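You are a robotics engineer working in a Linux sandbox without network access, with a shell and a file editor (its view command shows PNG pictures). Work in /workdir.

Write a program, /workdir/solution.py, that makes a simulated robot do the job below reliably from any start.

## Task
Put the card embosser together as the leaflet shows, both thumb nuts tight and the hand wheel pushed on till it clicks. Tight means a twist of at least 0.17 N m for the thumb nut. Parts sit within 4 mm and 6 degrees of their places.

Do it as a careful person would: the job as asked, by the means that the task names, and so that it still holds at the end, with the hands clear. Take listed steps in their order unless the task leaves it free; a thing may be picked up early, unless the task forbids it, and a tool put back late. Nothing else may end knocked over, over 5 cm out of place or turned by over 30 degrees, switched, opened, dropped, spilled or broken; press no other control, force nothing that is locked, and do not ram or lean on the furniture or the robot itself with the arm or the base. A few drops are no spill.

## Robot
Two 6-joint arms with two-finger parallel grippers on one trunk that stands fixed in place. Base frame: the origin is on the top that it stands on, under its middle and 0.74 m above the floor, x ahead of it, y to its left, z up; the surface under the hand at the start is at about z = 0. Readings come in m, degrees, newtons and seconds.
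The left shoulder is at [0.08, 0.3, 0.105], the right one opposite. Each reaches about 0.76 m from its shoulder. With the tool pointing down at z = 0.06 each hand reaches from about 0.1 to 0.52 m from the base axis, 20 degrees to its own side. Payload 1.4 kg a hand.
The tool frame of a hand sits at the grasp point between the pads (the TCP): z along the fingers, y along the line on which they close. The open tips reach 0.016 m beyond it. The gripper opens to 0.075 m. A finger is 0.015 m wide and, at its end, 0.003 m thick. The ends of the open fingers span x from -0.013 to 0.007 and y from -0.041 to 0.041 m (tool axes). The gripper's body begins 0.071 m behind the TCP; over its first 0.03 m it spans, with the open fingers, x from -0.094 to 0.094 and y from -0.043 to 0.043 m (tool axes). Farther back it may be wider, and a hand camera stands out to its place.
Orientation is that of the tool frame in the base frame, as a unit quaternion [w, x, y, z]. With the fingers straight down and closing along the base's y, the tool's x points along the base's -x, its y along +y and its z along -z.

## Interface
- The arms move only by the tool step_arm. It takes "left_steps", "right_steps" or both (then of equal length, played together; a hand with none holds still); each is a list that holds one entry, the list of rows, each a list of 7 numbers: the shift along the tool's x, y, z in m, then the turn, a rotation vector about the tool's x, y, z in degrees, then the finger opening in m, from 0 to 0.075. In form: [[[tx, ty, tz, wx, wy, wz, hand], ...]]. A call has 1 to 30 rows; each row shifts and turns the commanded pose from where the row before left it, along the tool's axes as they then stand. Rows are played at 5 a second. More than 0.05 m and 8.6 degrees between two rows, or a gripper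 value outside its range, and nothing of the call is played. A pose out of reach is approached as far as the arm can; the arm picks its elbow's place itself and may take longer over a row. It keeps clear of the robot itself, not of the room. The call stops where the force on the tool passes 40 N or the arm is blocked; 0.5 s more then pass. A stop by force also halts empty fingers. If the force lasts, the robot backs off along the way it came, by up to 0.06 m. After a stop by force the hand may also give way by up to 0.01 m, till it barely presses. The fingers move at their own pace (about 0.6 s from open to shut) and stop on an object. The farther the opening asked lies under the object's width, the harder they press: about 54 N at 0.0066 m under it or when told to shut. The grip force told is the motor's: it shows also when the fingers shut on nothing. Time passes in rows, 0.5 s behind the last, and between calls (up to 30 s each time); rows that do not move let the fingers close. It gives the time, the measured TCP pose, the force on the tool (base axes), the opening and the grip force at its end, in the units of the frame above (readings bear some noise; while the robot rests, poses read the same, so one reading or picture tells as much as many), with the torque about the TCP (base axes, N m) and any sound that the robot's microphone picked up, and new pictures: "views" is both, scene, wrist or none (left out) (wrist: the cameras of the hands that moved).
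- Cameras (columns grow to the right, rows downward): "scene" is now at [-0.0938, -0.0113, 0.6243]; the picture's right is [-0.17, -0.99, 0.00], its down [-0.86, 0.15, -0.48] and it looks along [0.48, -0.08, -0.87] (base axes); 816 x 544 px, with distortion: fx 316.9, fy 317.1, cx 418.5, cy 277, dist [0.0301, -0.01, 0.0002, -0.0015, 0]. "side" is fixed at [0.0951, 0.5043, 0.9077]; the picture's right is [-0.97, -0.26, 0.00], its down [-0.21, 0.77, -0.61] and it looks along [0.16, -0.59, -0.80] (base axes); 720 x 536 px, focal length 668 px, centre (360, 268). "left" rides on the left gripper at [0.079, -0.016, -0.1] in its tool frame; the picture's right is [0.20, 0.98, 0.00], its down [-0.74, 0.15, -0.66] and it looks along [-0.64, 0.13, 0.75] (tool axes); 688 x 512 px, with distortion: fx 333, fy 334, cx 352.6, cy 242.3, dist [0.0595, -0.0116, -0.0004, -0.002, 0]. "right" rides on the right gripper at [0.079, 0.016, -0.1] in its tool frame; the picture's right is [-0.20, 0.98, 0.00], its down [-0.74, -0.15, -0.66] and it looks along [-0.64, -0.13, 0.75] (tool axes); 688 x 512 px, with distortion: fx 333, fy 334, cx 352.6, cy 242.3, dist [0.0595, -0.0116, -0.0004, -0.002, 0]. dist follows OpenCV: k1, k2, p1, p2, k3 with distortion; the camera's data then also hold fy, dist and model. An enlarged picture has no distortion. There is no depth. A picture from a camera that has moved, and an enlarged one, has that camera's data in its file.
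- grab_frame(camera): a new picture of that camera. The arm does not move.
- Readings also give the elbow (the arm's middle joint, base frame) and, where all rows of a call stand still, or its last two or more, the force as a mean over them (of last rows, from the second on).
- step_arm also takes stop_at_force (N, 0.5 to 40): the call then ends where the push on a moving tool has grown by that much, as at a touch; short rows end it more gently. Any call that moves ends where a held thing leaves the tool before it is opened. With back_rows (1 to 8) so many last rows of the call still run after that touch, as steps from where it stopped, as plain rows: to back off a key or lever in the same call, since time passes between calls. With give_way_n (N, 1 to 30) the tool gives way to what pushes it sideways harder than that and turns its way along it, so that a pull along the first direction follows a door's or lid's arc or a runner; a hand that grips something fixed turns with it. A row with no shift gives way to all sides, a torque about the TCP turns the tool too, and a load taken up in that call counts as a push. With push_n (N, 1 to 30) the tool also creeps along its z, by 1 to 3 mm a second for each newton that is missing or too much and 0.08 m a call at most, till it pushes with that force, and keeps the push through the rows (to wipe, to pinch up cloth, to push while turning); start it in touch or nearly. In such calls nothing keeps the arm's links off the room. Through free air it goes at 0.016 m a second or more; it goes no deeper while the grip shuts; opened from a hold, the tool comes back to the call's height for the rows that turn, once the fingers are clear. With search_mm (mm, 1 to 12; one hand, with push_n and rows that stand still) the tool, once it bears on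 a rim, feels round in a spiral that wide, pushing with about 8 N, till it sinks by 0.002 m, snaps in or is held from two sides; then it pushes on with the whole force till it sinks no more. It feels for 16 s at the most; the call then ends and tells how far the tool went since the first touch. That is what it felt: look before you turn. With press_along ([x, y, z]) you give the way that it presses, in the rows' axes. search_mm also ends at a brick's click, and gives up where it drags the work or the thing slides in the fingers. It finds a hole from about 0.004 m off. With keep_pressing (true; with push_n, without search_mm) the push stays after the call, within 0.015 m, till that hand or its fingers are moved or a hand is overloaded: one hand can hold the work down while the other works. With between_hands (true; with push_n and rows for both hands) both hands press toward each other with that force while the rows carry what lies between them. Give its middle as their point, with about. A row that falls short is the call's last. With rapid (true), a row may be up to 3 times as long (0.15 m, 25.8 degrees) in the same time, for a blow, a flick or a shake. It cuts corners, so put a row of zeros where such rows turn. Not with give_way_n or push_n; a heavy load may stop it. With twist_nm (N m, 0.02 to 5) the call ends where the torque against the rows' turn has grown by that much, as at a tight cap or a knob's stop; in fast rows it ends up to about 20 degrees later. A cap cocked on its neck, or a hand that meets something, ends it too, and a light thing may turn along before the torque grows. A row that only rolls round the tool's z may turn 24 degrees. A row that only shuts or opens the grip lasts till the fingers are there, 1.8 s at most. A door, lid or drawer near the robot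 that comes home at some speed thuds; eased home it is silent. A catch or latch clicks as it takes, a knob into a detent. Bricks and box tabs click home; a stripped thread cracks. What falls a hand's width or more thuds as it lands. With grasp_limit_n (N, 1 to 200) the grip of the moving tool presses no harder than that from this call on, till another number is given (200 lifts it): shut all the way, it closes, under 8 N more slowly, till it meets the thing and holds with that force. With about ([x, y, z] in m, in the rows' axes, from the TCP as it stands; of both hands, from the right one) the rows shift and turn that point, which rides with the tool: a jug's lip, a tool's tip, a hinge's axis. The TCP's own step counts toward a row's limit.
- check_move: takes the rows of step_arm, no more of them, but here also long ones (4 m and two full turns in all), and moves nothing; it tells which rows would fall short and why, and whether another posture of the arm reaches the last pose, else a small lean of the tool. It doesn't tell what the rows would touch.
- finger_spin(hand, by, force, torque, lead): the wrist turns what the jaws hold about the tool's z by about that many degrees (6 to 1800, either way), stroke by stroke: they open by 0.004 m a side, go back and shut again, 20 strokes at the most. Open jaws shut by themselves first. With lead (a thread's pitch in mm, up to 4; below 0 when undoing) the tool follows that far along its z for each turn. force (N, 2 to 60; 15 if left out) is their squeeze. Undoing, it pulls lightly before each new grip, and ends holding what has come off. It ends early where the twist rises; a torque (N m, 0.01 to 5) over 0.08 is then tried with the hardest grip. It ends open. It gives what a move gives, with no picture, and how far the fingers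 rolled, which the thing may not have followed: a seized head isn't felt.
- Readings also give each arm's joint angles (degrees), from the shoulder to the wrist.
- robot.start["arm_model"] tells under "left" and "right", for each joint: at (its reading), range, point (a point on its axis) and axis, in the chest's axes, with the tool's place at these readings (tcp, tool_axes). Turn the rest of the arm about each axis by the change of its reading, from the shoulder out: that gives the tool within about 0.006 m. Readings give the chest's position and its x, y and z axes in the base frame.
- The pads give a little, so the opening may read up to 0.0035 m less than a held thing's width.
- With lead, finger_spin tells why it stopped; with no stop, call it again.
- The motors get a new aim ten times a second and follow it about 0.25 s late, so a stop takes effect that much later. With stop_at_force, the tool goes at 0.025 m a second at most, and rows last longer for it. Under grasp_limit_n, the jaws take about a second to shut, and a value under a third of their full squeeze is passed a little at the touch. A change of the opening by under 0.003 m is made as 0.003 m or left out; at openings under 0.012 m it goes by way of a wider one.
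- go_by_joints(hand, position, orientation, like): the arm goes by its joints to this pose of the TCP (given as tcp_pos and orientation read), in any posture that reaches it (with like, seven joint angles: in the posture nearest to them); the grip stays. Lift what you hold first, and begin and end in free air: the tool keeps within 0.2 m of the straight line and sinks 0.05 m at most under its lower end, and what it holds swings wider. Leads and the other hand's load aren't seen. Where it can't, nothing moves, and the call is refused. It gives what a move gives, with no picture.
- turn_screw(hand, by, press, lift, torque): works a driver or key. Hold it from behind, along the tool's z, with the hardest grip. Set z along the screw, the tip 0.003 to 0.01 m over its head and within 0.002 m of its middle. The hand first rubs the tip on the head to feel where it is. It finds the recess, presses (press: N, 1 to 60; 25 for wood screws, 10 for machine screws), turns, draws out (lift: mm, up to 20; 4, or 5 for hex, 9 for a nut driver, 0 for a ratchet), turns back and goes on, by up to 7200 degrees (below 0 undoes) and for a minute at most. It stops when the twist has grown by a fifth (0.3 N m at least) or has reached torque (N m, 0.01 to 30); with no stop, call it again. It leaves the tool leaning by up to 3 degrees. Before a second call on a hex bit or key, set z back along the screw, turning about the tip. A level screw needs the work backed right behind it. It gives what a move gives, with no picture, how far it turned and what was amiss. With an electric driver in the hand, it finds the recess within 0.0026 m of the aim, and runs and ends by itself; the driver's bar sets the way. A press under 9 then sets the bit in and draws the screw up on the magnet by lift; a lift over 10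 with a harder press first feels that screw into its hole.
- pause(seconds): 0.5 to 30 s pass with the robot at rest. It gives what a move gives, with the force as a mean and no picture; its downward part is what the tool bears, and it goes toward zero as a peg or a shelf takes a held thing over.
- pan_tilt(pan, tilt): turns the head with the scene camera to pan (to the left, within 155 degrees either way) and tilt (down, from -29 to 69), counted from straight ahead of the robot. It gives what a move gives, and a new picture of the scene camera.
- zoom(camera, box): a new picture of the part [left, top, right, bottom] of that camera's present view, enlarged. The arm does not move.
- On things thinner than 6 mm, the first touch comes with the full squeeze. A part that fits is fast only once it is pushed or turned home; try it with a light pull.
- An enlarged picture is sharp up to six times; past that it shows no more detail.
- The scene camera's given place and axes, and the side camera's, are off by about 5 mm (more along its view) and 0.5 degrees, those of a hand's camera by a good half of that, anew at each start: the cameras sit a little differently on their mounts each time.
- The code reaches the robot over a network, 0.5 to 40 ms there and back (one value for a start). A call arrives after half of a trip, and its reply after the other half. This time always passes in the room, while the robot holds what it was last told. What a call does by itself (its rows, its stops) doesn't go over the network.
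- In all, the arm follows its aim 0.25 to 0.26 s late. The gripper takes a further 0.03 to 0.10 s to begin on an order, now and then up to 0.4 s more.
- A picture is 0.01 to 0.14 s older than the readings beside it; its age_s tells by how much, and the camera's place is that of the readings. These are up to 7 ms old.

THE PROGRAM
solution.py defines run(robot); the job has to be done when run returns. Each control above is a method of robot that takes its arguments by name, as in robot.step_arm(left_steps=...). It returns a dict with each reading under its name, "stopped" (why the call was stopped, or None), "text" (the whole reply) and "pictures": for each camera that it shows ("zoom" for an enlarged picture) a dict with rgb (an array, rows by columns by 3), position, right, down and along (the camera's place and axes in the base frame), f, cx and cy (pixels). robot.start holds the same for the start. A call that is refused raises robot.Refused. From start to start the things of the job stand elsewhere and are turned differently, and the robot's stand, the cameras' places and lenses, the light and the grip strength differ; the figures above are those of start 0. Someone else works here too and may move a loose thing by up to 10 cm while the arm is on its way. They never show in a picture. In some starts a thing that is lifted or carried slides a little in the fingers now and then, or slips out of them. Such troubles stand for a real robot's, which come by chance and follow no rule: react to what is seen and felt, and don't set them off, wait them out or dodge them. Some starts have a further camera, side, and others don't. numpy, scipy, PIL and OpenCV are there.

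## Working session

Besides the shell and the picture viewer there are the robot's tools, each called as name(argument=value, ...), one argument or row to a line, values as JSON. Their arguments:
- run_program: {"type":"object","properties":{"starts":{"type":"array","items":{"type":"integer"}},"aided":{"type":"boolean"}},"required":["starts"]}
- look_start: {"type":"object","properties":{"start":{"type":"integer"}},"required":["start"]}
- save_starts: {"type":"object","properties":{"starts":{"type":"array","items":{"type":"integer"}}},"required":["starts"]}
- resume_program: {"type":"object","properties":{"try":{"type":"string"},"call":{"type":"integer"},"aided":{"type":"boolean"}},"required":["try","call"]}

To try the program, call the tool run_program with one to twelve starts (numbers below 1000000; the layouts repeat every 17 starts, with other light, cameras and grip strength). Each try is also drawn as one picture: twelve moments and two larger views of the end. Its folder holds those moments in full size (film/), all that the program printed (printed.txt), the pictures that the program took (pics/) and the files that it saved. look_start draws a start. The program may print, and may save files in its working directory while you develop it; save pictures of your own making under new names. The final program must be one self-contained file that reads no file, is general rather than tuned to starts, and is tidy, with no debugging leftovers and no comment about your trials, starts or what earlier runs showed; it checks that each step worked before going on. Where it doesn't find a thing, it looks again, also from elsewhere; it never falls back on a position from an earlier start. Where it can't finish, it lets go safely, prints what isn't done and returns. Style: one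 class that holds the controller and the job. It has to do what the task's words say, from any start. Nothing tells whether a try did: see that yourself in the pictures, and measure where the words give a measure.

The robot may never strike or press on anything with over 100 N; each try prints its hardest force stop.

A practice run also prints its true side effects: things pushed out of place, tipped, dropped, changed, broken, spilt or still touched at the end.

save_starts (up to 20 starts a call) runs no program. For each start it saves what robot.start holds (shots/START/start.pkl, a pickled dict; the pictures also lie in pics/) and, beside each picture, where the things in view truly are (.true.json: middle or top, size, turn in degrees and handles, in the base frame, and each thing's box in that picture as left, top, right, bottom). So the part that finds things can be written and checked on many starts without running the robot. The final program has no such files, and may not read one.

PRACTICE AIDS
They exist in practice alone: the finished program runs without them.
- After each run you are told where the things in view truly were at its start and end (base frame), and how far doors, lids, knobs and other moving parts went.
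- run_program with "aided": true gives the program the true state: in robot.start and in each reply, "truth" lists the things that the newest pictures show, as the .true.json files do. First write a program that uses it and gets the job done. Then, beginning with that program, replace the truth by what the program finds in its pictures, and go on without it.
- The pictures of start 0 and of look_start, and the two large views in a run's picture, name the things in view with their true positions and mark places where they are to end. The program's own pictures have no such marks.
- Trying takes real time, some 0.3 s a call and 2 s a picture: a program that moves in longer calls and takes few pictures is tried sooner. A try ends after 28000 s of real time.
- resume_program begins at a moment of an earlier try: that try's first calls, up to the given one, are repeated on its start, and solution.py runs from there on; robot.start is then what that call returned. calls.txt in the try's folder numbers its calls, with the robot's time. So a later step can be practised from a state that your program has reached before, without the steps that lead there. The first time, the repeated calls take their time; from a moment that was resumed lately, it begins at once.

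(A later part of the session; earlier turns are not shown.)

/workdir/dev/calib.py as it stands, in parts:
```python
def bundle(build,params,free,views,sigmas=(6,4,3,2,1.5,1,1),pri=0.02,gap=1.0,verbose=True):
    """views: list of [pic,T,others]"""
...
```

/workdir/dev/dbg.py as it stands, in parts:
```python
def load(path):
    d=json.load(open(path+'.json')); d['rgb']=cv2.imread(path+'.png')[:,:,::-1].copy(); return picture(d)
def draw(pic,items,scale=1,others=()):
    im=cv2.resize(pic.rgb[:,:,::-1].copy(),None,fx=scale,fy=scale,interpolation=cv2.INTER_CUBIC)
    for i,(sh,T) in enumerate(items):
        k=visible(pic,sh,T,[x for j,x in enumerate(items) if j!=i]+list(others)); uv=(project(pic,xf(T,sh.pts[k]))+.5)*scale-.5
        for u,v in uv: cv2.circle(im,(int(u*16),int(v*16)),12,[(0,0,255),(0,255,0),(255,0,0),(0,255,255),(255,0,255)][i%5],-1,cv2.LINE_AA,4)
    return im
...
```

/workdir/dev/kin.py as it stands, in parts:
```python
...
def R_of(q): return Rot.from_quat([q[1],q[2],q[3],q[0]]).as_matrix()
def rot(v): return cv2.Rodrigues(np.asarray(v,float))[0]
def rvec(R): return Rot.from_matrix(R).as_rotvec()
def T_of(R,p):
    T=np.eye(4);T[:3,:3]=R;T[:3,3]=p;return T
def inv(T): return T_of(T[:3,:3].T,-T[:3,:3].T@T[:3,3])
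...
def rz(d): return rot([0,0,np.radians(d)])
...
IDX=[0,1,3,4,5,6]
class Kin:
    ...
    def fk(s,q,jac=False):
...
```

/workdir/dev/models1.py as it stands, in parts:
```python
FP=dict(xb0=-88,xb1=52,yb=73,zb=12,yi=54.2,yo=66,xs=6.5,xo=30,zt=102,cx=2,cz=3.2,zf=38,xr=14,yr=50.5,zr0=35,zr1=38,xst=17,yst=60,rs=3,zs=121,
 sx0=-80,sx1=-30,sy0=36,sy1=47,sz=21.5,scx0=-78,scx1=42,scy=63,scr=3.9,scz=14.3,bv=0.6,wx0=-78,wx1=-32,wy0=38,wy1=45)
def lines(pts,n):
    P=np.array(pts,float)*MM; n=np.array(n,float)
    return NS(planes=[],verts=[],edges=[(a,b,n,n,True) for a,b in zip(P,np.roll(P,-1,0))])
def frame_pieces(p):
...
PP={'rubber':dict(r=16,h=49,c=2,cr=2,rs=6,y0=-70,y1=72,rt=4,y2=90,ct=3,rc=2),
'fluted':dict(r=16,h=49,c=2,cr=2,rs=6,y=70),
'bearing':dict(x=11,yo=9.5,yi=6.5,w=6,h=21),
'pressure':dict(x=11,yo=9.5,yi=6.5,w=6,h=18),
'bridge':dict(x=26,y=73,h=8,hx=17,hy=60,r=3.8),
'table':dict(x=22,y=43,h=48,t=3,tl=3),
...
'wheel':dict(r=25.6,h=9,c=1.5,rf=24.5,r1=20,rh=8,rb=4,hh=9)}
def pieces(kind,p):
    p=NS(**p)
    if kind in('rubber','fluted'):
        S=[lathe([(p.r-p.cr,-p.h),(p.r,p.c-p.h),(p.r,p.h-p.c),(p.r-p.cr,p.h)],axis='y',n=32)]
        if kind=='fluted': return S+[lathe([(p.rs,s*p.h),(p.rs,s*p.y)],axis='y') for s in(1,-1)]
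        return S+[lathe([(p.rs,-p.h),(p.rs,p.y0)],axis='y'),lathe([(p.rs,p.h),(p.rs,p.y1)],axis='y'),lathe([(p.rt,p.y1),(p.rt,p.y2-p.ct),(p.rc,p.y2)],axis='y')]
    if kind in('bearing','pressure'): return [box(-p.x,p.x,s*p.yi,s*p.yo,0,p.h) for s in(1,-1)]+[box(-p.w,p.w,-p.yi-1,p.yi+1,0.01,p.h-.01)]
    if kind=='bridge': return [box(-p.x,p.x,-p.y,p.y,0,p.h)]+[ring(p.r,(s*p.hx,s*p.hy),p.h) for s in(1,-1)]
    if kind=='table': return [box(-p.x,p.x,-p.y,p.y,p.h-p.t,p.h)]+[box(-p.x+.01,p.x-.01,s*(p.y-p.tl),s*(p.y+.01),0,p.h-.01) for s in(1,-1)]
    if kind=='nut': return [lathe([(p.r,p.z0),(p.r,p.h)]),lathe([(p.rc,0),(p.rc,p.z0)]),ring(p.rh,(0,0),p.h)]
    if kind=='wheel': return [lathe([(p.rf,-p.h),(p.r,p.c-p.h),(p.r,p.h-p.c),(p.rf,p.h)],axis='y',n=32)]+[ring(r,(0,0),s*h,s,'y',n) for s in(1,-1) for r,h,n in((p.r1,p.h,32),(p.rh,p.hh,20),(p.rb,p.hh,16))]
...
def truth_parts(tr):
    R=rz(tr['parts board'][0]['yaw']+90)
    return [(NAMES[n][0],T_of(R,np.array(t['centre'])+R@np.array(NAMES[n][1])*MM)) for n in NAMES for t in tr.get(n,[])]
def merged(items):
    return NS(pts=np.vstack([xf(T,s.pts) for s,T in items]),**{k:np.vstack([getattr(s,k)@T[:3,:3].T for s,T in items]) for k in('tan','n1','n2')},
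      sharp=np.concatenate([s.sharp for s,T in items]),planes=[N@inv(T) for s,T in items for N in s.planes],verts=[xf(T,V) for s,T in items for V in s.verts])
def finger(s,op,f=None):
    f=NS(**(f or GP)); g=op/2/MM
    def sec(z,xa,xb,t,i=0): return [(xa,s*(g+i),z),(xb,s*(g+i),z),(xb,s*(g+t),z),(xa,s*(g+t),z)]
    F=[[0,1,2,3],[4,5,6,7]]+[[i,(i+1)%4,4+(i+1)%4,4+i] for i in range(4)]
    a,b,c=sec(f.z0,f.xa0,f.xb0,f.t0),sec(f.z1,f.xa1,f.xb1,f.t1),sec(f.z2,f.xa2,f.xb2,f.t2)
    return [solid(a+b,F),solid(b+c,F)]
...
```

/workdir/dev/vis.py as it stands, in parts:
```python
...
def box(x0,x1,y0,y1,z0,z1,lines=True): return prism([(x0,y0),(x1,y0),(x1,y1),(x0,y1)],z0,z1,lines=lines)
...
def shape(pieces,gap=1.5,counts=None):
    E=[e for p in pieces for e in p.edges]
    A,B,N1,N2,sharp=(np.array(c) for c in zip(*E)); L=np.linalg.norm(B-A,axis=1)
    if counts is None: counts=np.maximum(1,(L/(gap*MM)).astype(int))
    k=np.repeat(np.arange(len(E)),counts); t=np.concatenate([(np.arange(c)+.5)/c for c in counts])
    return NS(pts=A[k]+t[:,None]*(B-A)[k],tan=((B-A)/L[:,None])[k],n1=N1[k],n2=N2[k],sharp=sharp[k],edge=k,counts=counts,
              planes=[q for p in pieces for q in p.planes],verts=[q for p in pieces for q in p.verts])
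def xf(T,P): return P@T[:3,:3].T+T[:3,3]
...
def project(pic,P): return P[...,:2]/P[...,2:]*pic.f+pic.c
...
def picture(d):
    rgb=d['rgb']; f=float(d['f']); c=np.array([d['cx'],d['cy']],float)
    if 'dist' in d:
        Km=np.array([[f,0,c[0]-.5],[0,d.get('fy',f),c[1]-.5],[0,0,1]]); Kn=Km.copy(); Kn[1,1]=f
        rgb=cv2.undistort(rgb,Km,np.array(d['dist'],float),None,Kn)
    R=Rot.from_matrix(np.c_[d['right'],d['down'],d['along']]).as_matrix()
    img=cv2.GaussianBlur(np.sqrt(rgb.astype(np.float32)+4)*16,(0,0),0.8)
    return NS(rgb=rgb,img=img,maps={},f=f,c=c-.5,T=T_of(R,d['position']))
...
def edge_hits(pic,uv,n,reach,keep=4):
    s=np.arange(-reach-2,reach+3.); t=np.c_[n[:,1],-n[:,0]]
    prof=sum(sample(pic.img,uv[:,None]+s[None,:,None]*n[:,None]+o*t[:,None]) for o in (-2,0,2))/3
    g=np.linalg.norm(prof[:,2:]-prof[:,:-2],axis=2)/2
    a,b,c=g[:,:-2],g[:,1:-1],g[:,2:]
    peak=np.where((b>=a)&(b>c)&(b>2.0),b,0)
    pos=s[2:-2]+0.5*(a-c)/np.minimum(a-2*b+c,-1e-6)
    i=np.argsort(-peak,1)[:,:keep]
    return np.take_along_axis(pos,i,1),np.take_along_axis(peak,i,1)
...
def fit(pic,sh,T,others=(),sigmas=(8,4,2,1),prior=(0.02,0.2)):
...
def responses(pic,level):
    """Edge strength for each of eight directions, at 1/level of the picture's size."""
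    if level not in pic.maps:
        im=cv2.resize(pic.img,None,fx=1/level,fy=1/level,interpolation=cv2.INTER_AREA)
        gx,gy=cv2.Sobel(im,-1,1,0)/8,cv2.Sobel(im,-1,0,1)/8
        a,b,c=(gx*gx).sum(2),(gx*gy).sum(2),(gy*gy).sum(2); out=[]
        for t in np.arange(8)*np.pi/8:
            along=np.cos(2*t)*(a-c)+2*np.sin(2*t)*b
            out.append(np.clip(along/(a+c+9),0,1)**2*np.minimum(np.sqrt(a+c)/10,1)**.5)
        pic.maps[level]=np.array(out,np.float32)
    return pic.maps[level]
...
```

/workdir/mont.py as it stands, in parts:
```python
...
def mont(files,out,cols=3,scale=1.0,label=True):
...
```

View /workdir/v/m.png

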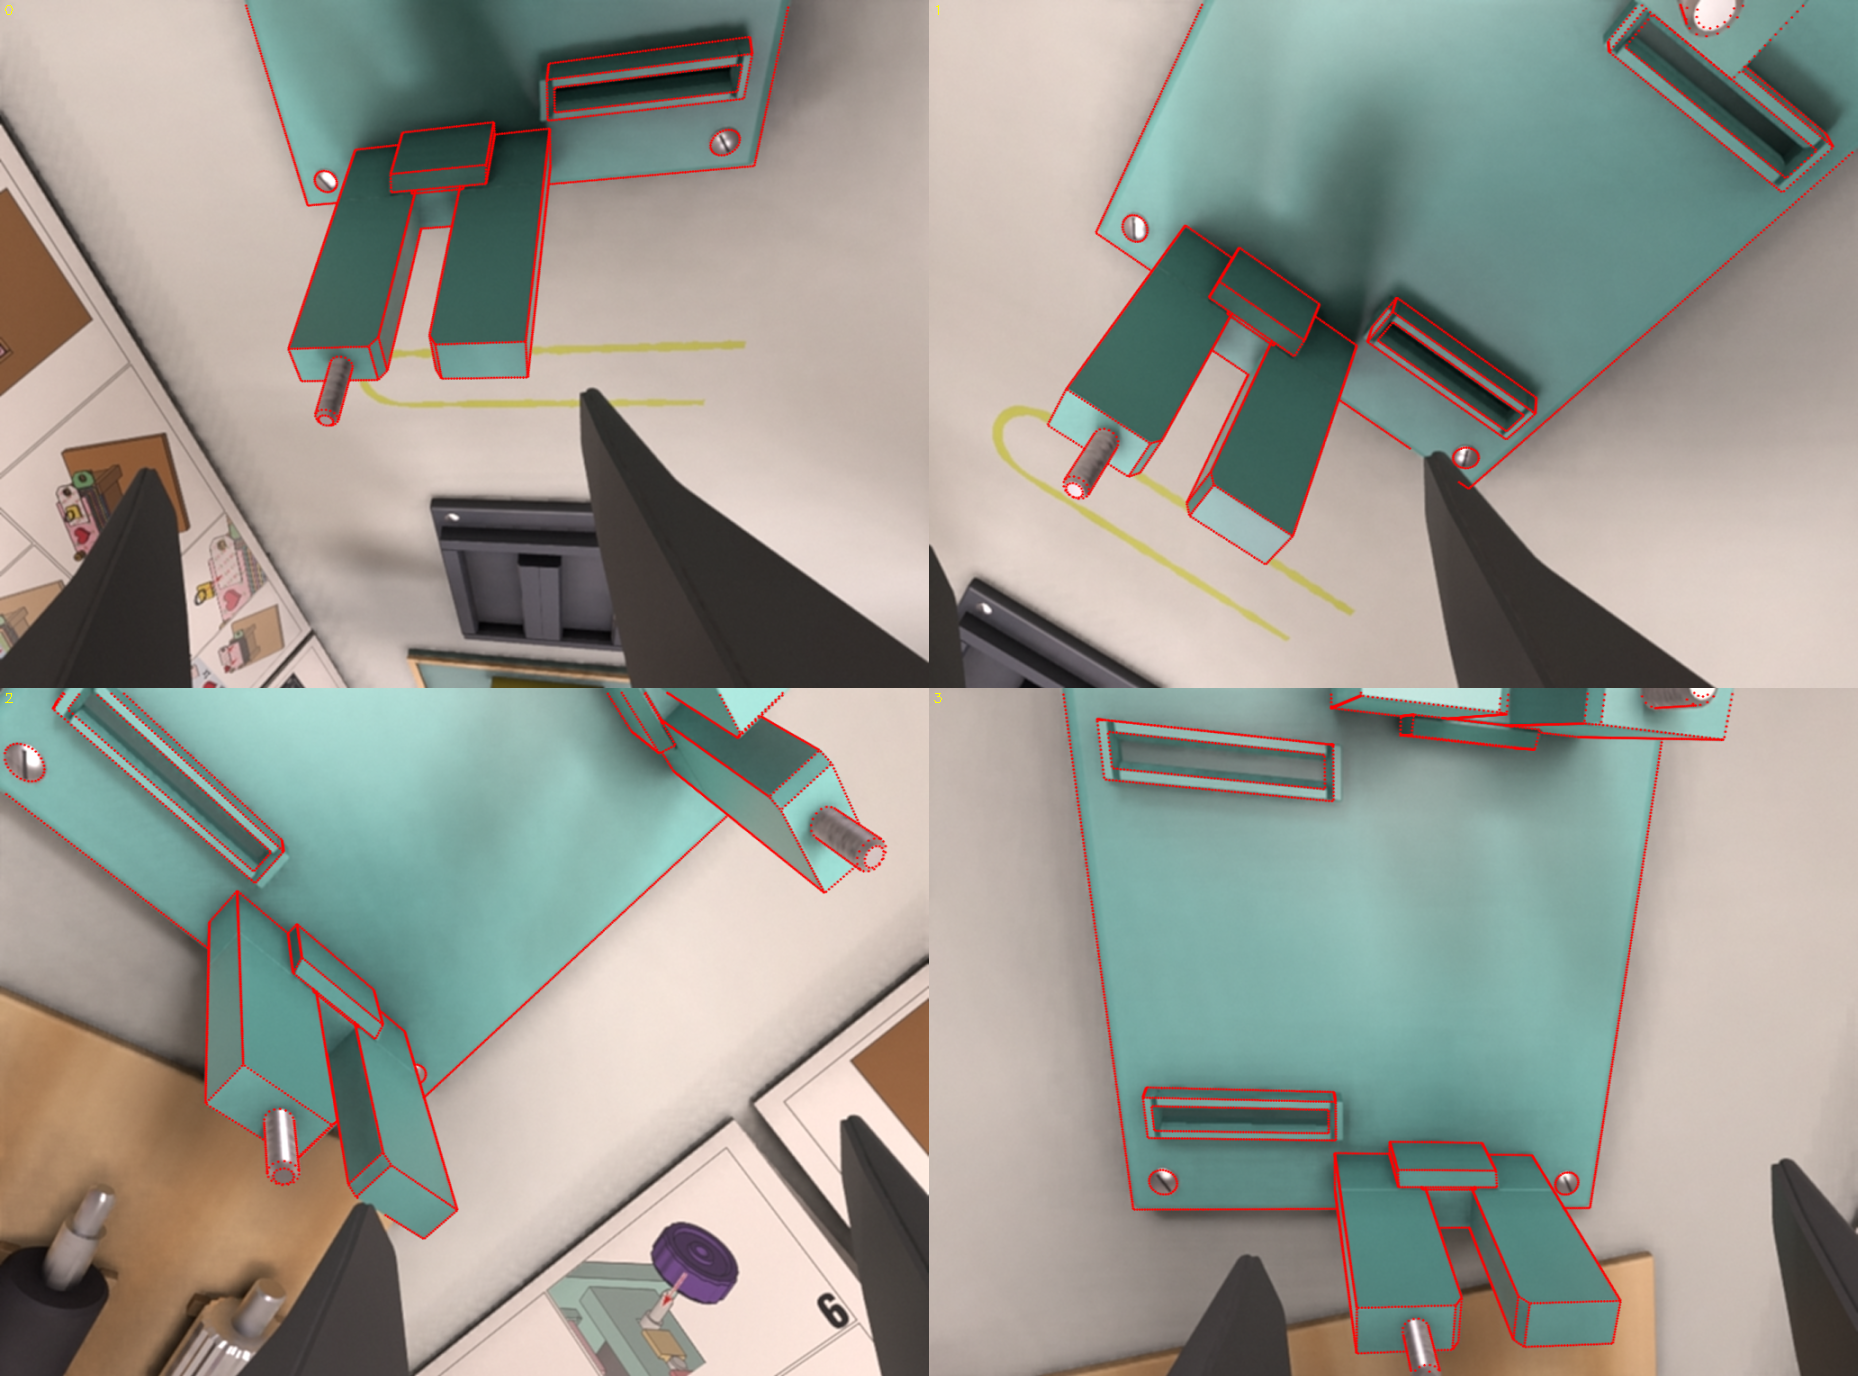

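```bash
cd /workdir/dev; python3 - <<'E'
s=open('vis.py').read()
s=s.replace("img=cv2.GaussianBlur(np.sqrt(rgb.astype(np.float32)+4)*16,(0,0),0.8)","img=cv2.GaussianBlur(rgb.astype(np.float32),(0,0),0.8)")
s=s.replace("    peak=np.where((b>=a)&(b>c)&(b>2.0),b,0)\n","    gain=8/np.sqrt(prof[:,2:-2].mean(2)+4)\n    peak=np.where((b>=a)&(b>c)&(b*gain>2.0),b*gain,0)\n")
s=s.replace("im=cv2.resize(pic.img,None","im=cv2.resize(np.sqrt(pic.img+4)*16,None")
open('vis.py','w').write(s)
s=open('models1.py').read()
i=s.index('def lines')
s="""FP=dict(xb0=-88,xb1=52,yb=72.5,zb=12,yi=54,yo=66,xs=6.5,xo=30,zt=100,cx=2,cz=3.2,zf=38,xr=14,yr=50.4,zr0=33,zr1=36.3,xst=17,yst=60,rs=3,zs=119,
 sx0=-80,sx1=-28,sy0=36,sy1=47,sz=20,scx0=-78,scx1=42,scy=62.5,scr=3.7,scz=13.7,bv=0.6,wx0=-78,wx1=-30,wy0=38,wy1=45)
"""+s[i:]
open('models1.py','w').write(s)
E
cat > t13.py <<'E'
for f in ['kin','vis','dbg','models1','calib']: exec(open(f+'.py').read())
import glob
hand=shape(finger(1,.075)+finger(-1,.075)+[box(-94,2,-70,70,-100,-58)])
Tc=T_of(Rot.from_matrix([[-0.2025,-0.7374,-0.6435],[0.9793,-0.1523,-0.1332],[0,-0.658,0.754]]).as_matrix(),[0.0788,0.0162,-0.1003]);oth=[(hand,inv(Tc))]
_,V=pickle.load(open('frameviews.pkl','rb'));views=[]
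for pic,T in V:
    pic.img=cv2.GaussianBlur(pic.rgb.astype(np.float32),(0,0),0.8);views.append([pic,T@T_of(np.eye(3),[0,0,.002]),oth])
free=[k for k in FP if k not in('yst','zt','bv')]
bundle(frame_pieces,FP,free,views,sigmas=(2,1.5,1,1,.8))
# parts
I=pickle.load(open('init1.pkl','rb'));PV={k:[] for k in PP};SH={k:shape(pieces(k,p),.8) for k,p in PP.items()}
for d in sorted(glob.glob('../runs/009*')):
    L=pickle.load(open(d+'/log.pkl','rb'));P=truth_parts(L['truth'])
    for n in ['s1','s2','r1','r2','b1','w1','k1','w1z','k1z']:
        if (d[-2:],n[:2]) in(('t1','b1'),('t2','w1')): continue
        pic=picture(L[n][0]);G=I[d,n[:2]]
        if len(n)==3: G=inv(pic.T)@picture(L[n[:2]][0]).T@G
        o0=[(hand,inv(pic.T)@picture(L[n[:2]][0]).T@inv(Tc))]
        for i,(k,W) in enumerate(P):
            o=o0+[(SH[k2],G@W2) for j,(k2,W2) in enumerate(P) if j!=i]
            T=G@W;uv=project(pic,xf(T,SH[k].pts));ins=((uv>5)&(uv<[683,507])).all(1).mean()
            if ins<(.95 if k in('bearing','pressure','nut','wheel') else .6): continue
            T,q,nk=fit(pic,SH[k],T,o,(6,4,3,2,1.5),(.003,.04))
            if q>.45 and nk>60: PV[k].append([pic,T,o])
fixed=dict(rubber=['y0','y2'],fluted=['y'],bearing=['x'],pressure=['x'],bridge=['y'],table=['y'],nut=['h'],wheel=['r'])
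for k in PP:
    print(k,len(PV[k]))
    bundle(lambda p:pieces(k,p),PP[k],[n for n in PP[k] if n not in fixed[k]],PV[k],sigmas=(3,2,1.5,1,1),gap=.8)
pickle.dump(PV,open('partviews.pkl','wb'))
ims=[]
for k in PP:
    sh=shape(pieces(k,PP[k]),.7);vs=sorted(PV[k],key=lambda v:-v[0].f/v[1][2,3])
    for v in(vs[0],vs[len(vs)//3]):
        uv=project(v[0],xf(v[1],sh.pts));c=(uv.min(0)+uv.max(0))/2;w=max(uv.max(0)-uv.min(0))*.55;sc=200/w
        im=draw(v[0],[(sh,v[1])],sc,v[2]);ims.append(cv2.getRectSubPix(im,(400,400),tuple(c*sc)))
mont(ims,'../v/m.png',4,1)
E
time python3 t13.py
```

```text
xb0=-87.34(0.04) xb1=51.39(0.04) yb=72.11(0.04) zb=11.74(0.08) yi=54.00(0.01) yo=65.71(0.02) xs=6.47(0.01) xo=29.86(0.01) cx=1.90(0.02) cz=3.23(0.04) zf=37.81(0.09) xr=13.84(0.02) yr=50.25(0.02) zr0=33.11(0.08) zr1=36.19(0.07) xst=16.97(0.02) rs=2.90(0.01) zs=118.91(0.04) sx0=-79.71(0.05) sx1=-27.99(0.03) sy0=35.85(0.02) sy1=46.90(0.03) sz=20.19(0.08) scx0=-78.01(0.07) scx1=41.67(0.13) scy=62.58(0.13) scr=3.71(0.03) scz=13.55(0.25) wx0=-77.84(0.05) wx1=-30.00(0.05) wy0=38.05(0.02) wy1=44.85(0.03)
[0.83 0.86 0.8  0.82 0.85 0.81 0.83 0.87 0.89 0.8  0.85 0.88 0.9  0.89 0.84 0.82 0.85 0.87 0.88 0.87 0.88 0.88 0.9  0.9  0.9  0.89 0.91 0.91 0.9  0.88]
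rubber 30
r=16.30(0.04) h=48.18(0.06) c=0.17(0.04) cr=0.90(0.08) rs=6.19(0.02) y1=73.05(0.08) rt=2.38(0.04) ct=-0.18(0.11) rc=2.97(0.17)
[0.8  0.77 0.8  0.68 0.81 0.8  0.78 0.85 0.86 0.79 0.88 0.76 0.81 0.89 0.78 0.94 0.73 0.86 0.85 0.81 0.99 0.79 0.79 0.77 0.72 0.98 0.69 0.88 0.76 0.78]
fluted 39
r=16.14(0.02) h=49.70(0.04) c=1.84(0.03) cr=3.25(0.06) rs=6.00(0.02)
[0.87 0.81 0.85 0.88 0.68 0.82 0.93 0.96 0.9  0.83 0.88 0.88 0.88 0.85 0.93 0.91 0.85 0.88 0.9  0.77 0.94 0.87 0.93 0.57 0.96 0.79 0.93 0.89 0.82 0.93 0.87
 0.9  0.87 0.87 0.61 0.93 0.92 0.9  0.83]
bearing 63
yo=9.83(0.01) yi=6.62(0.01) w=6.01(0.01) h=20.53(0.08)
[0.9  0.93 0.83 0.84 0.91 0.86 0.78 0.85 0.87 0.76 0.92 0.85 0.9  0.96 0.91 0.83 0.8  0.88 0.82 0.96 0.85 0.93 0.93 0.79 0.82 0.89 0.84 0.81 0.62 0.9  0.85
 0.86 0.88 0.92 0.86 0.86 0.95 0.89 0.82 0.85 0.89 0.86 0.87 0.9  0.89 0.88 0.91 0.83 0.88 0.96 0.92 0.84 0.83 0.95 0.89 0.82 0.85 0.87 0.93 0.87 0.94 0.84
 0.87]
pressure 45
yo=9.74(0.01) yi=6.62(0.01) w=6.02(0.01) h=17.68(0.10)
[0.77 0.78 0.78 0.89 0.89 0.82 0.8  0.8  0.76 0.88 0.89 0.82 0.73 0.75 0.89 0.89 0.88 0.74 0.65 0.59 0.88 0.89 0.86 0.77 0.59 0.94 0.89 0.89 0.78 0.71 0.73
 0.78 0.92 0.9  0.77 0.83 0.93 0.89 0.92 0.93 0.83 0.75 0.91 0.95 0.87]
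bridge 22
x=26.18(0.04) h=7.52(0.08) hx=17.05(0.06) hy=59.96(0.06) r=3.49(0.04)
[0.83 0.95 0.95 0.91 0.78 1.   0.86 0.96 0.92 0.97 0.9  0.97 0.97 0.9  0.88 0.96 0.97 0.94 0.95 0.94 0.9  0.97]
table 9
x=21.93(0.02) h=46.12(0.25) t=0.14(0.10) tl=0.00(0.03)
[0.98 0.96 0.96 0.92 0.97 0.94 0.99 0.91 0.92]
nut 69
r=12.29(0.47) z0=4.33(0.37) rc=7.99(0.83) rt=11.30(1.00) rh=3.19(0.12)
[0.94 0.91 0.96 0.91 0.92 0.93 0.9  0.84 0.8  0.92 0.92 0.97 0.89 0.96 0.9  0.9  0.89 0.76 0.93 0.93 0.92 0.93 0.93 0.95 0.91 0.86 0.77 0.9  0.92 0.95 0.88
 0.8  0.73 0.91 0.9  0.99 0.91 0.92 0.89 0.89 0.83 0.77 0.95 0.92 0.91 0.9  0.96 0.89 0.81 0.71 0.91 0.9  0.96 0.86 0.96 0.88 0.91 0.81 0.8  0.94 0.8  0.97
 0.98 0.92 0.96 0.93 0.91 0.86 0.73]
wheel 38
h=8.99(0.01) c=2.05(0.01) rf=24.02(0.01) r1=19.80(0.01) rh=7.90(0.01) rb=4.34(0.01) hh=8.98(0.01)
[0.81 0.73 0.85 0.74 0.77 0.72 0.82 0.87 0.78 0.78 0.69 0.8  0.86 0.78 0.77 0.78 0.74 0.79 0.82 0.76 0.86 0.8  0.77 0.79 0.79 0.87 0.73 0.78 0.84 0.7  0.86
 0.85 0.76 0.81 0.72 0.86 0.81 0.79]
real	0m17.411s
user	0m19.400s
sys	0m1.198s
```

View /workdir/v/m.png

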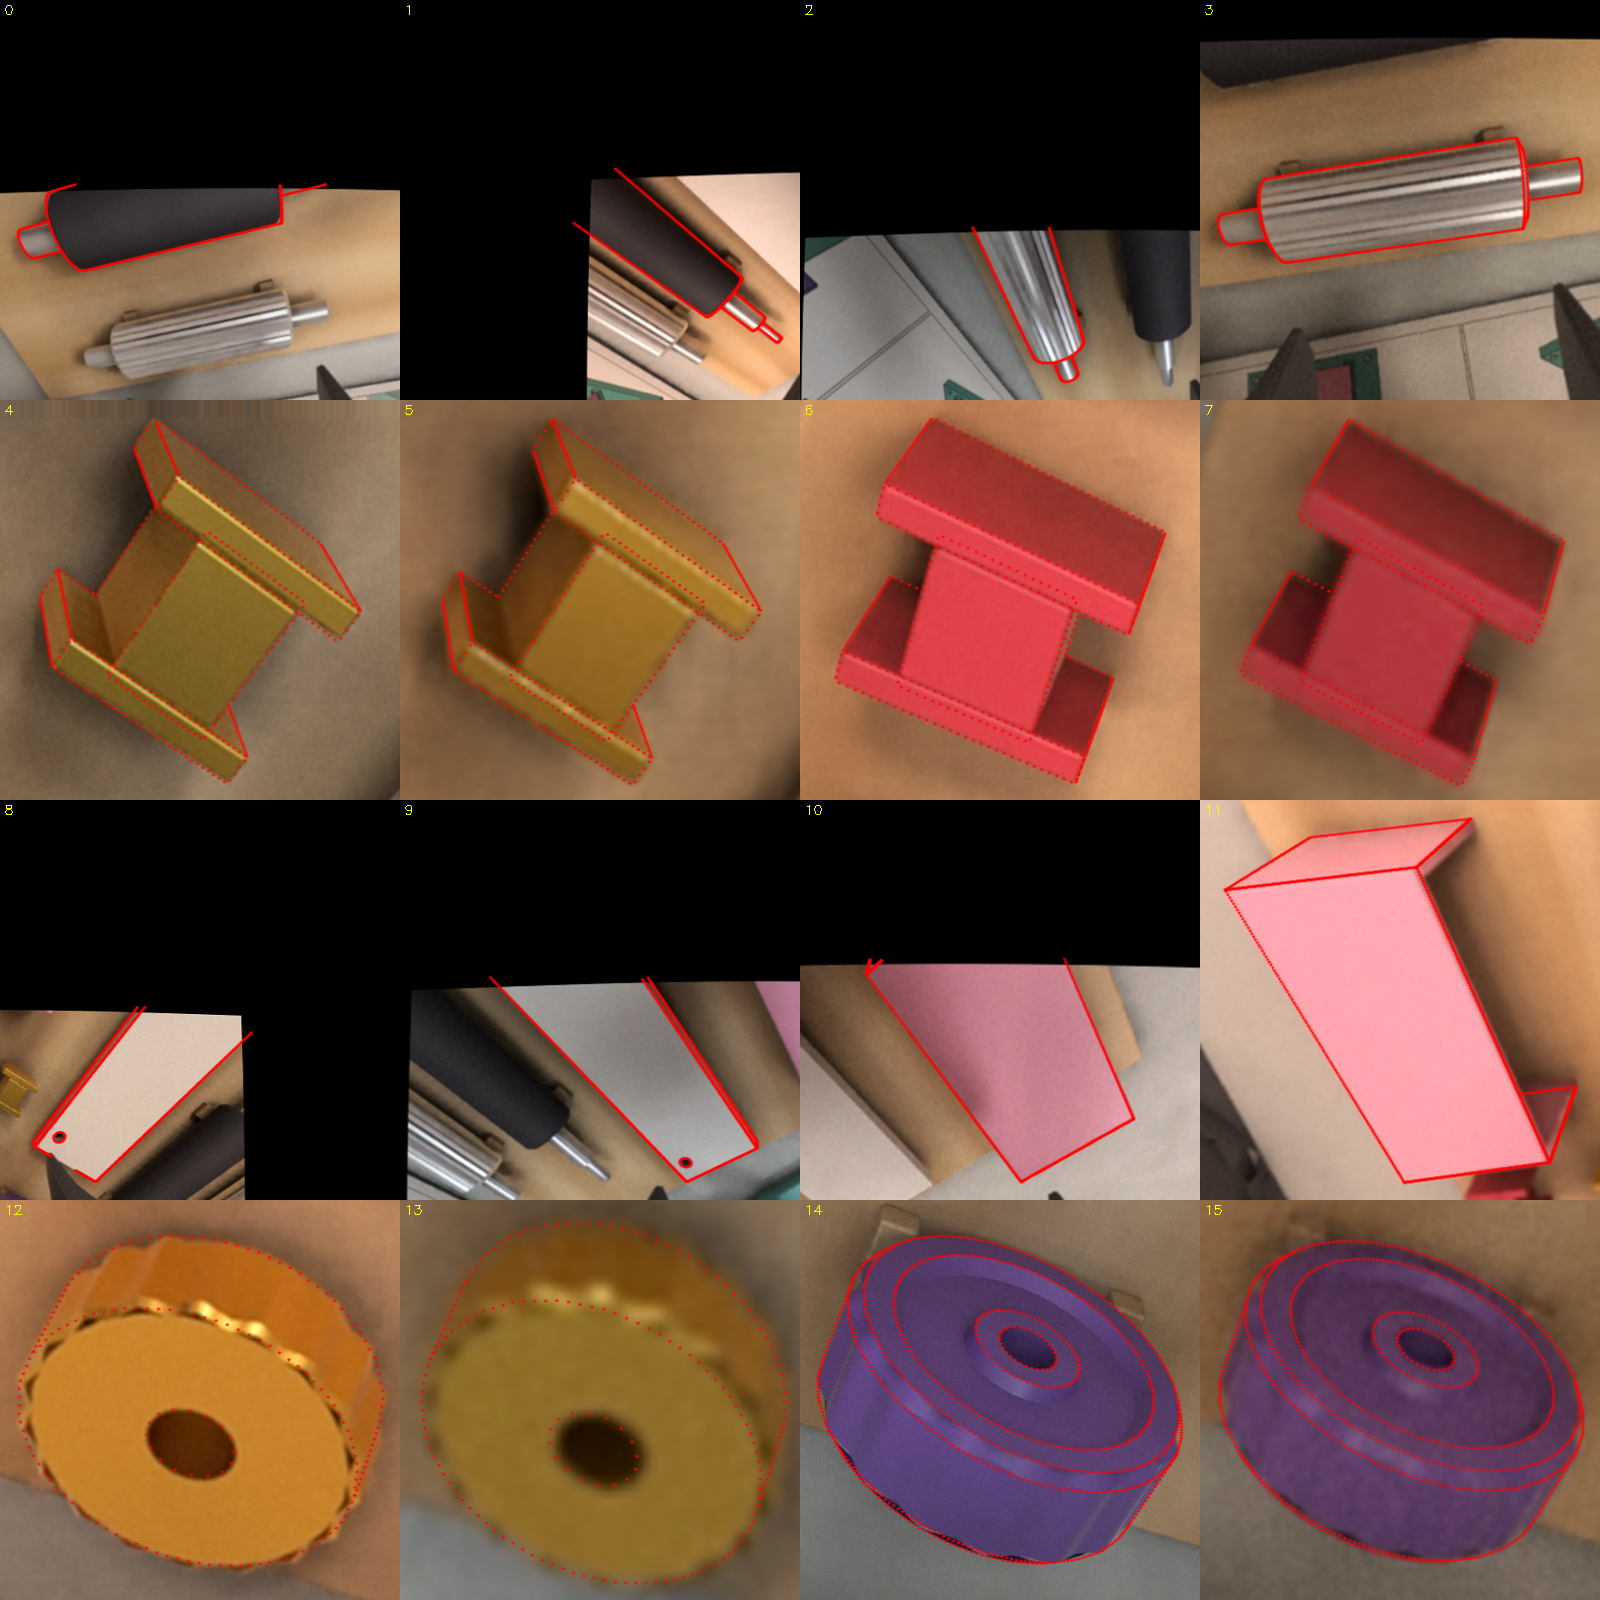

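```bash
cd /workdir/dev; python3 - <<'E'
s=open('models1.py').read()
i=s.index("PP={");j=s.index("def pieces")
s=s[:i]+"""PP={'rubber':dict(r=16,h=48,c=.5,cr=.5,rs=6,y0=-70,y1=72,rt=4,y2=90,ct=3,rc=2),
'fluted':dict(r=16,h=49.6,c=1.8,cr=3.2,rs=6,y=70),
'bearing':dict(x=11,yo=9.7,yi=6.6,w=6,h=21),
'pressure':dict(x=11,yo=9.7,yi=6.6,w=6,h=18),
'bridge':dict(x=26,y=73,h=8,hx=17,hy=60,r=3.5),
'table':dict(x=22,y=43,h=48,t=3,tl=3),
'nut':dict(r=12.2,h=14,z0=4.3,rc=8,rt=11.3,rh=3.2),
'wheel':dict(r=25.6,h=9,c=2,rf=24,r1=19.8,rh=7.9,rb=4.3,hh=9)}
"""+s[j:]
s=s.replace("xb0=-88,xb1=52,yb=72.5","xb0=-87.6,xb1=51.6,yb=72.35")
open('models1.py','w').write(s)
E
cat > t14.py <<'E'
for f in ['kin','vis','dbg','models1','calib']: exec(open(f+'.py').read())
import glob
from scipy.optimize import least_squares
SH={k:shape(pieces(k,p)) for k,p in PP.items()};fr=shape(frame_pieces(FP));board=shape([box(-145,145,-125,125,0,6)],2)
hand=shape(finger(1,.075)+finger(-1,.075)+[box(-94,2,-70,70,-100,-58)])
Tc=T_of(Rot.from_matrix([[-0.2025,-0.7374,-0.6435],[0.9793,-0.1523,-0.1332],[0,-0.658,0.754]]).as_matrix(),[0.0788,0.0162,-0.1003]);oth=[(hand,inv(Tc))]
I=pickle.load(open('init1.pkl','rb'));OB={}
for d in sorted(glob.glob('../runs/009*')):
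    L=pickle.load(open(d+'/log.pkl','rb'));tr=L['truth'];P=truth_parts(tr);n0=int(d.split('start')[1])
    G=merged([(SH[k],T) for k,T in P]+[(board,T_of(P[0][1][:3,:3],np.array(tr['parts board'][0]['centre'])*[1,1,0]))])
    K=Kin(pickle.load(open(f'../shots/{n0}/start.pkl','rb')),'right');ob=[]
    F=np.array([0.372,-0.063,0]) if tr['leaflet'][0]['centre'][0]>0.6 else np.array([0.322,-0.013,0])
    for n in ['s1','s2','f1','f2','f3','r1','r2','b1','w1','k1']:
        if (n0,n) in((1,'b1'),(2,'w1'),(6,'f1'),(6,'f3')): continue
        pic=picture(L[n][0]);T,q,nk=fit(pic,fr if n[0]=='f' else G,I[d,n]@T_of(np.eye(3),[0,0,.002*(n[0]=='f')]),oth,(3,2,1,1))
        ob.append((n,np.radians(np.array(L[n][1]['right_joint angles'])[IDX]),T))
    OB[n0]=(K,F,ob)
pickle.dump(OB,open('ob.pkl','wb'))
E
python3 t14.py
cat > t15.py <<'E'
for f in ['kin','vis']: exec(open(f+'.py').read())
from scipy.optimize import least_squares
Tc=T_of(Rot.from_matrix([[-0.2025,-0.7374,-0.6435],[0.9793,-0.1523,-0.1332],[0,-0.658,0.754]]).as_matrix(),[0.0788,0.0162,-0.1003])
OB=pickle.load(open('ob.pkl','rb'))
def res(x,K,F,ob,sc=False):
    out=[]
    for n,q,T in ob:
        W=T_of(rz(x[14]),F+[x[12]*MM,x[13]*MM,0]) if n[0]=='f' else np.eye(4)
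        C=Tc@T_of(rot(np.radians(x[9:12])),x[6:9]*MM)
        M=W@inv(T)@inv(C);E=K.fk(q+np.radians(x[:6])+(x[15:21]*(q-K.q0)*.01 if sc else 0))
        out.append(np.r_[(M[:3,3]-E[:3,3])/MM,np.degrees(rvec(M[:3,:3]@E[:3,:3].T))])
    return np.array(out)
for sc in(0,1):
  for n0,(K,F,ob) in OB.items():
    pri=np.r_[[3]*6,[3]*3,[.3]*3,10,10,3,[2]*6]
    x=least_squares(lambda x:np.r_[(res(x,K,F,ob,sc)/[1,1,1,.3,.3,.3]).ravel(),x/pri],np.zeros(21)).x
    print(n0,'raw',np.sqrt((res(x*0,K,F,ob)**2).mean(0)).round(1),'fit',np.sqrt((res(x,K,F,ob,sc)**2).mean(0)).round(1),'\n   ',x[:6].round(1),x[6:12].round(1),x[12:15].round(1),x[15:].round(1) if sc else '')
E
python3 t15.py
```

```text
0 raw [5.4 1.9 2.1 2.2 1.1 3.1] fit [0.7 0.9 1.4 0.3 0.3 0.2] 
    [ 1.4  0.1  0.6 -0.7  2.3 -2.1] [-2.7  2.7 -2.4 -0.1  0.2  0.2] [5.4 0.5 0.5] 
1 raw [5.7 3.1 2.3 0.6 0.4 1.4] fit [0.7 1.1 1.8 0.3 0.2 0.1] 
    [-0.   0.2  0.8 -0.8 -0.3  1.3] [ 1.7  1.9 -3.8  0.2  0.2  0.1] [7.8 1.4 0.5] 
13 raw [6.1 3.5 2.  1.3 2.2 2.5] fit [0.9 0.9 2.3 0.4 0.5 0.3] 
    [ 1.1 -1.   1.4 -1.6  1.6 -1.8] [ 0.3  0.1 -3.8 -0.1 -0.1 -0.1] [ 7.5 -4.3  0.5] 
2 raw [4.2 5.8 1.9 1.2 1.8 1. ] fit [0.9 1.3 1.8 0.3 0.3 0.2] 
    [ 0.8 -1.   1.6 -1.8  1.8  1.5] [ 0.3  3.3  3.1 -0.1 -0.   0. ] [ 8.3 -4.4  0. ] 
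3 raw [3.6 2.2 3.5 2.7 1.1 4.3] fit [1.1 1.5 1.6 0.4 0.2 0.2] 
    [ 1.7  1.1 -0.2  0.3  2.2 -3.1] [ 0.2  1.5 -1.9 -0.1  0.1  0.1] [2.7 2.9 0.4] 
5 raw [6.9 3.4 2.1 0.4 0.5 3.5] fit [0.9 1.1 2.  0.3 0.4 0.3] 
    [-0.1 -0.4  0.5 -0.3  0.7  3.3] [ 2.4 -0.8 -3.   0.1  0.1  0. ] [ 9.8 -1.7  0.1] 
6 raw [3.6 6.4 2.6 1.8 3.1 1.4] fit [2.3 3.6 3.3 0.5 0.5 0.2] 
    [ 0.4  2.4 -0.9  1.4  0.9 -1. ] [ 3.4  4.2 -8.6  0.3 -0.2 -0.2] [3.1 8.4 0.4] 
7 raw [5.6 3.4 1.4 0.9 1.1 0.5] fit [0.8 0.9 1.7 0.3 0.4 0.1] 
    [-0.3 -0.9  0.6 -0.4 -0.8  0.2] [ 2.8  0.4  3.1 -0.3  0.1  0. ] [ 8.9 -1.3  0.4] 
0 raw [5.4 1.9 2.1 2.2 1.1 3.1] fit [0.6 0.3 1.1 0.3 0.2 0.2] 
    [ 1.5 -0.3  1.2 -0.9  2.2 -2.1] [-3.   3.5 -1.8 -0.2  0.1  0.2] [ 6.6 -2.8 -0. ] [-1.3 -1.  -1.2 -1.1 -2.3  0.2]
1 raw [5.7 3.1 2.3 0.6 0.4 1.4] fit [0.7 0.8 1.5 0.2 0.2 0.2] 
    [ 0.1 -0.1  1.4 -1.1 -0.4  1.4] [ 1.4  2.8 -3.4  0.1  0.1  0.1] [ 8.6 -1.4  0. ] [-1.2 -0.8 -1.3 -1.1 -2.9  0.1]
13 raw [6.1 3.5 2.  1.3 2.2 2.5] fit [0.6 0.9 1.5 0.4 0.5 0.2] 
    [ 1.1 -1.4  2.3 -2.2  1.5 -1.8] [ 0.   0.8 -3.9 -0.1 -0.3 -0.3] [ 5.2 -4.8  0.7] [ 0.5 -0.4 -2.  -2.3 -0.8 -0. ]
2 raw [4.2 5.8 1.9 1.2 1.8 1. ] fit [0.7 1.1 0.9 0.3 0.3 0.2] 
    [ 0.9 -1.3  2.4 -2.1  1.8  1.5] [ 0.4  4.1  3.1 -0.1 -0.1 -0. ] [ 8.3 -6.6 -0.2] [-0.5  0.6 -1.4 -0.5  0.4 -0.2]
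3 raw [3.6 2.2 3.5 2.7 1.1 4.3] fit [0.6 0.8 0.8 0.4 0.2 0.2] 
    [ 1.8  0.6  0.1  0.2  2.1 -3. ] [-0.3  2.2 -1.  -0.2  0.1  0.1] [ 4.9 -1.3 -0.3] [-2.1 -2.3 -1.1 -1.6 -2.4  0.2]
5 raw [6.9 3.4 2.1 0.4 0.5 3.5] fit [0.8 0.9 1.5 0.3 0.3 0.2] 
    [-0.  -0.9  1.6 -0.8  0.6  3.4] [ 2.4  0.5 -2.9  0.1 -0.  -0. ] [10.2 -5.  -0.3] [-0.9 -0.7 -1.9 -1.7 -2.3 -0.2]
6 raw [3.6 6.4 2.6 1.8 3.1 1.4] fit [1.2 1.6 1.  0.4 0.2 0.5] 
    [ 0.5  2.3 -1.9  2.3  0.9 -0.9] [ 2.   3.1 -5.6  0.1  0.  -0. ] [10.2 -0.2 -1.2] [-4.2 -3.5 -0.2 -0.9 -3.   0.4]
7 raw [5.6 3.4 1.4 0.9 1.1 0.5] fit [0.7 0.8 1.2 0.3 0.3 0.1] 
    [-0.3 -1.4  1.5 -1.  -0.8  0.2] [ 2.6  1.5  2.6 -0.4  0.1 -0. ] [ 7.5 -1.9  0.4] [ 0.2 -1.1 -1.8 -1.7 -2.1 -0.1]
```

```bash
cd /workdir/dev; cat > t16.py <<'E'
for f in ['kin','vis','dbg','models1','calib']: exec(open(f+'.py').read())
import glob
ims=[]
for d in sorted(glob.glob('../runs/009*'))[:2]:
    L=pickle.load(open(d+'/log.pkl','rb'))
    for op in(.075,.025):
        pic=picture(L[op][0]);st=L[op][1];T=inv(pic.T)@T_of(R_of(st['right_orientation']),st['right_tcp_pos']);o=st['right_opening'];print(o)
        pic.rgb=(255*(pic.rgb/255)**.5).astype(np.uint8)
        ims.append(draw(pic,[(shape(finger(1,o)+finger(-1,o),1.5),T)],1.3))
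mont(ims,'../v/m.png',2,1)
E
python3 t16.py
```

```text
0.075
0.0253
0.0749
0.0252
```

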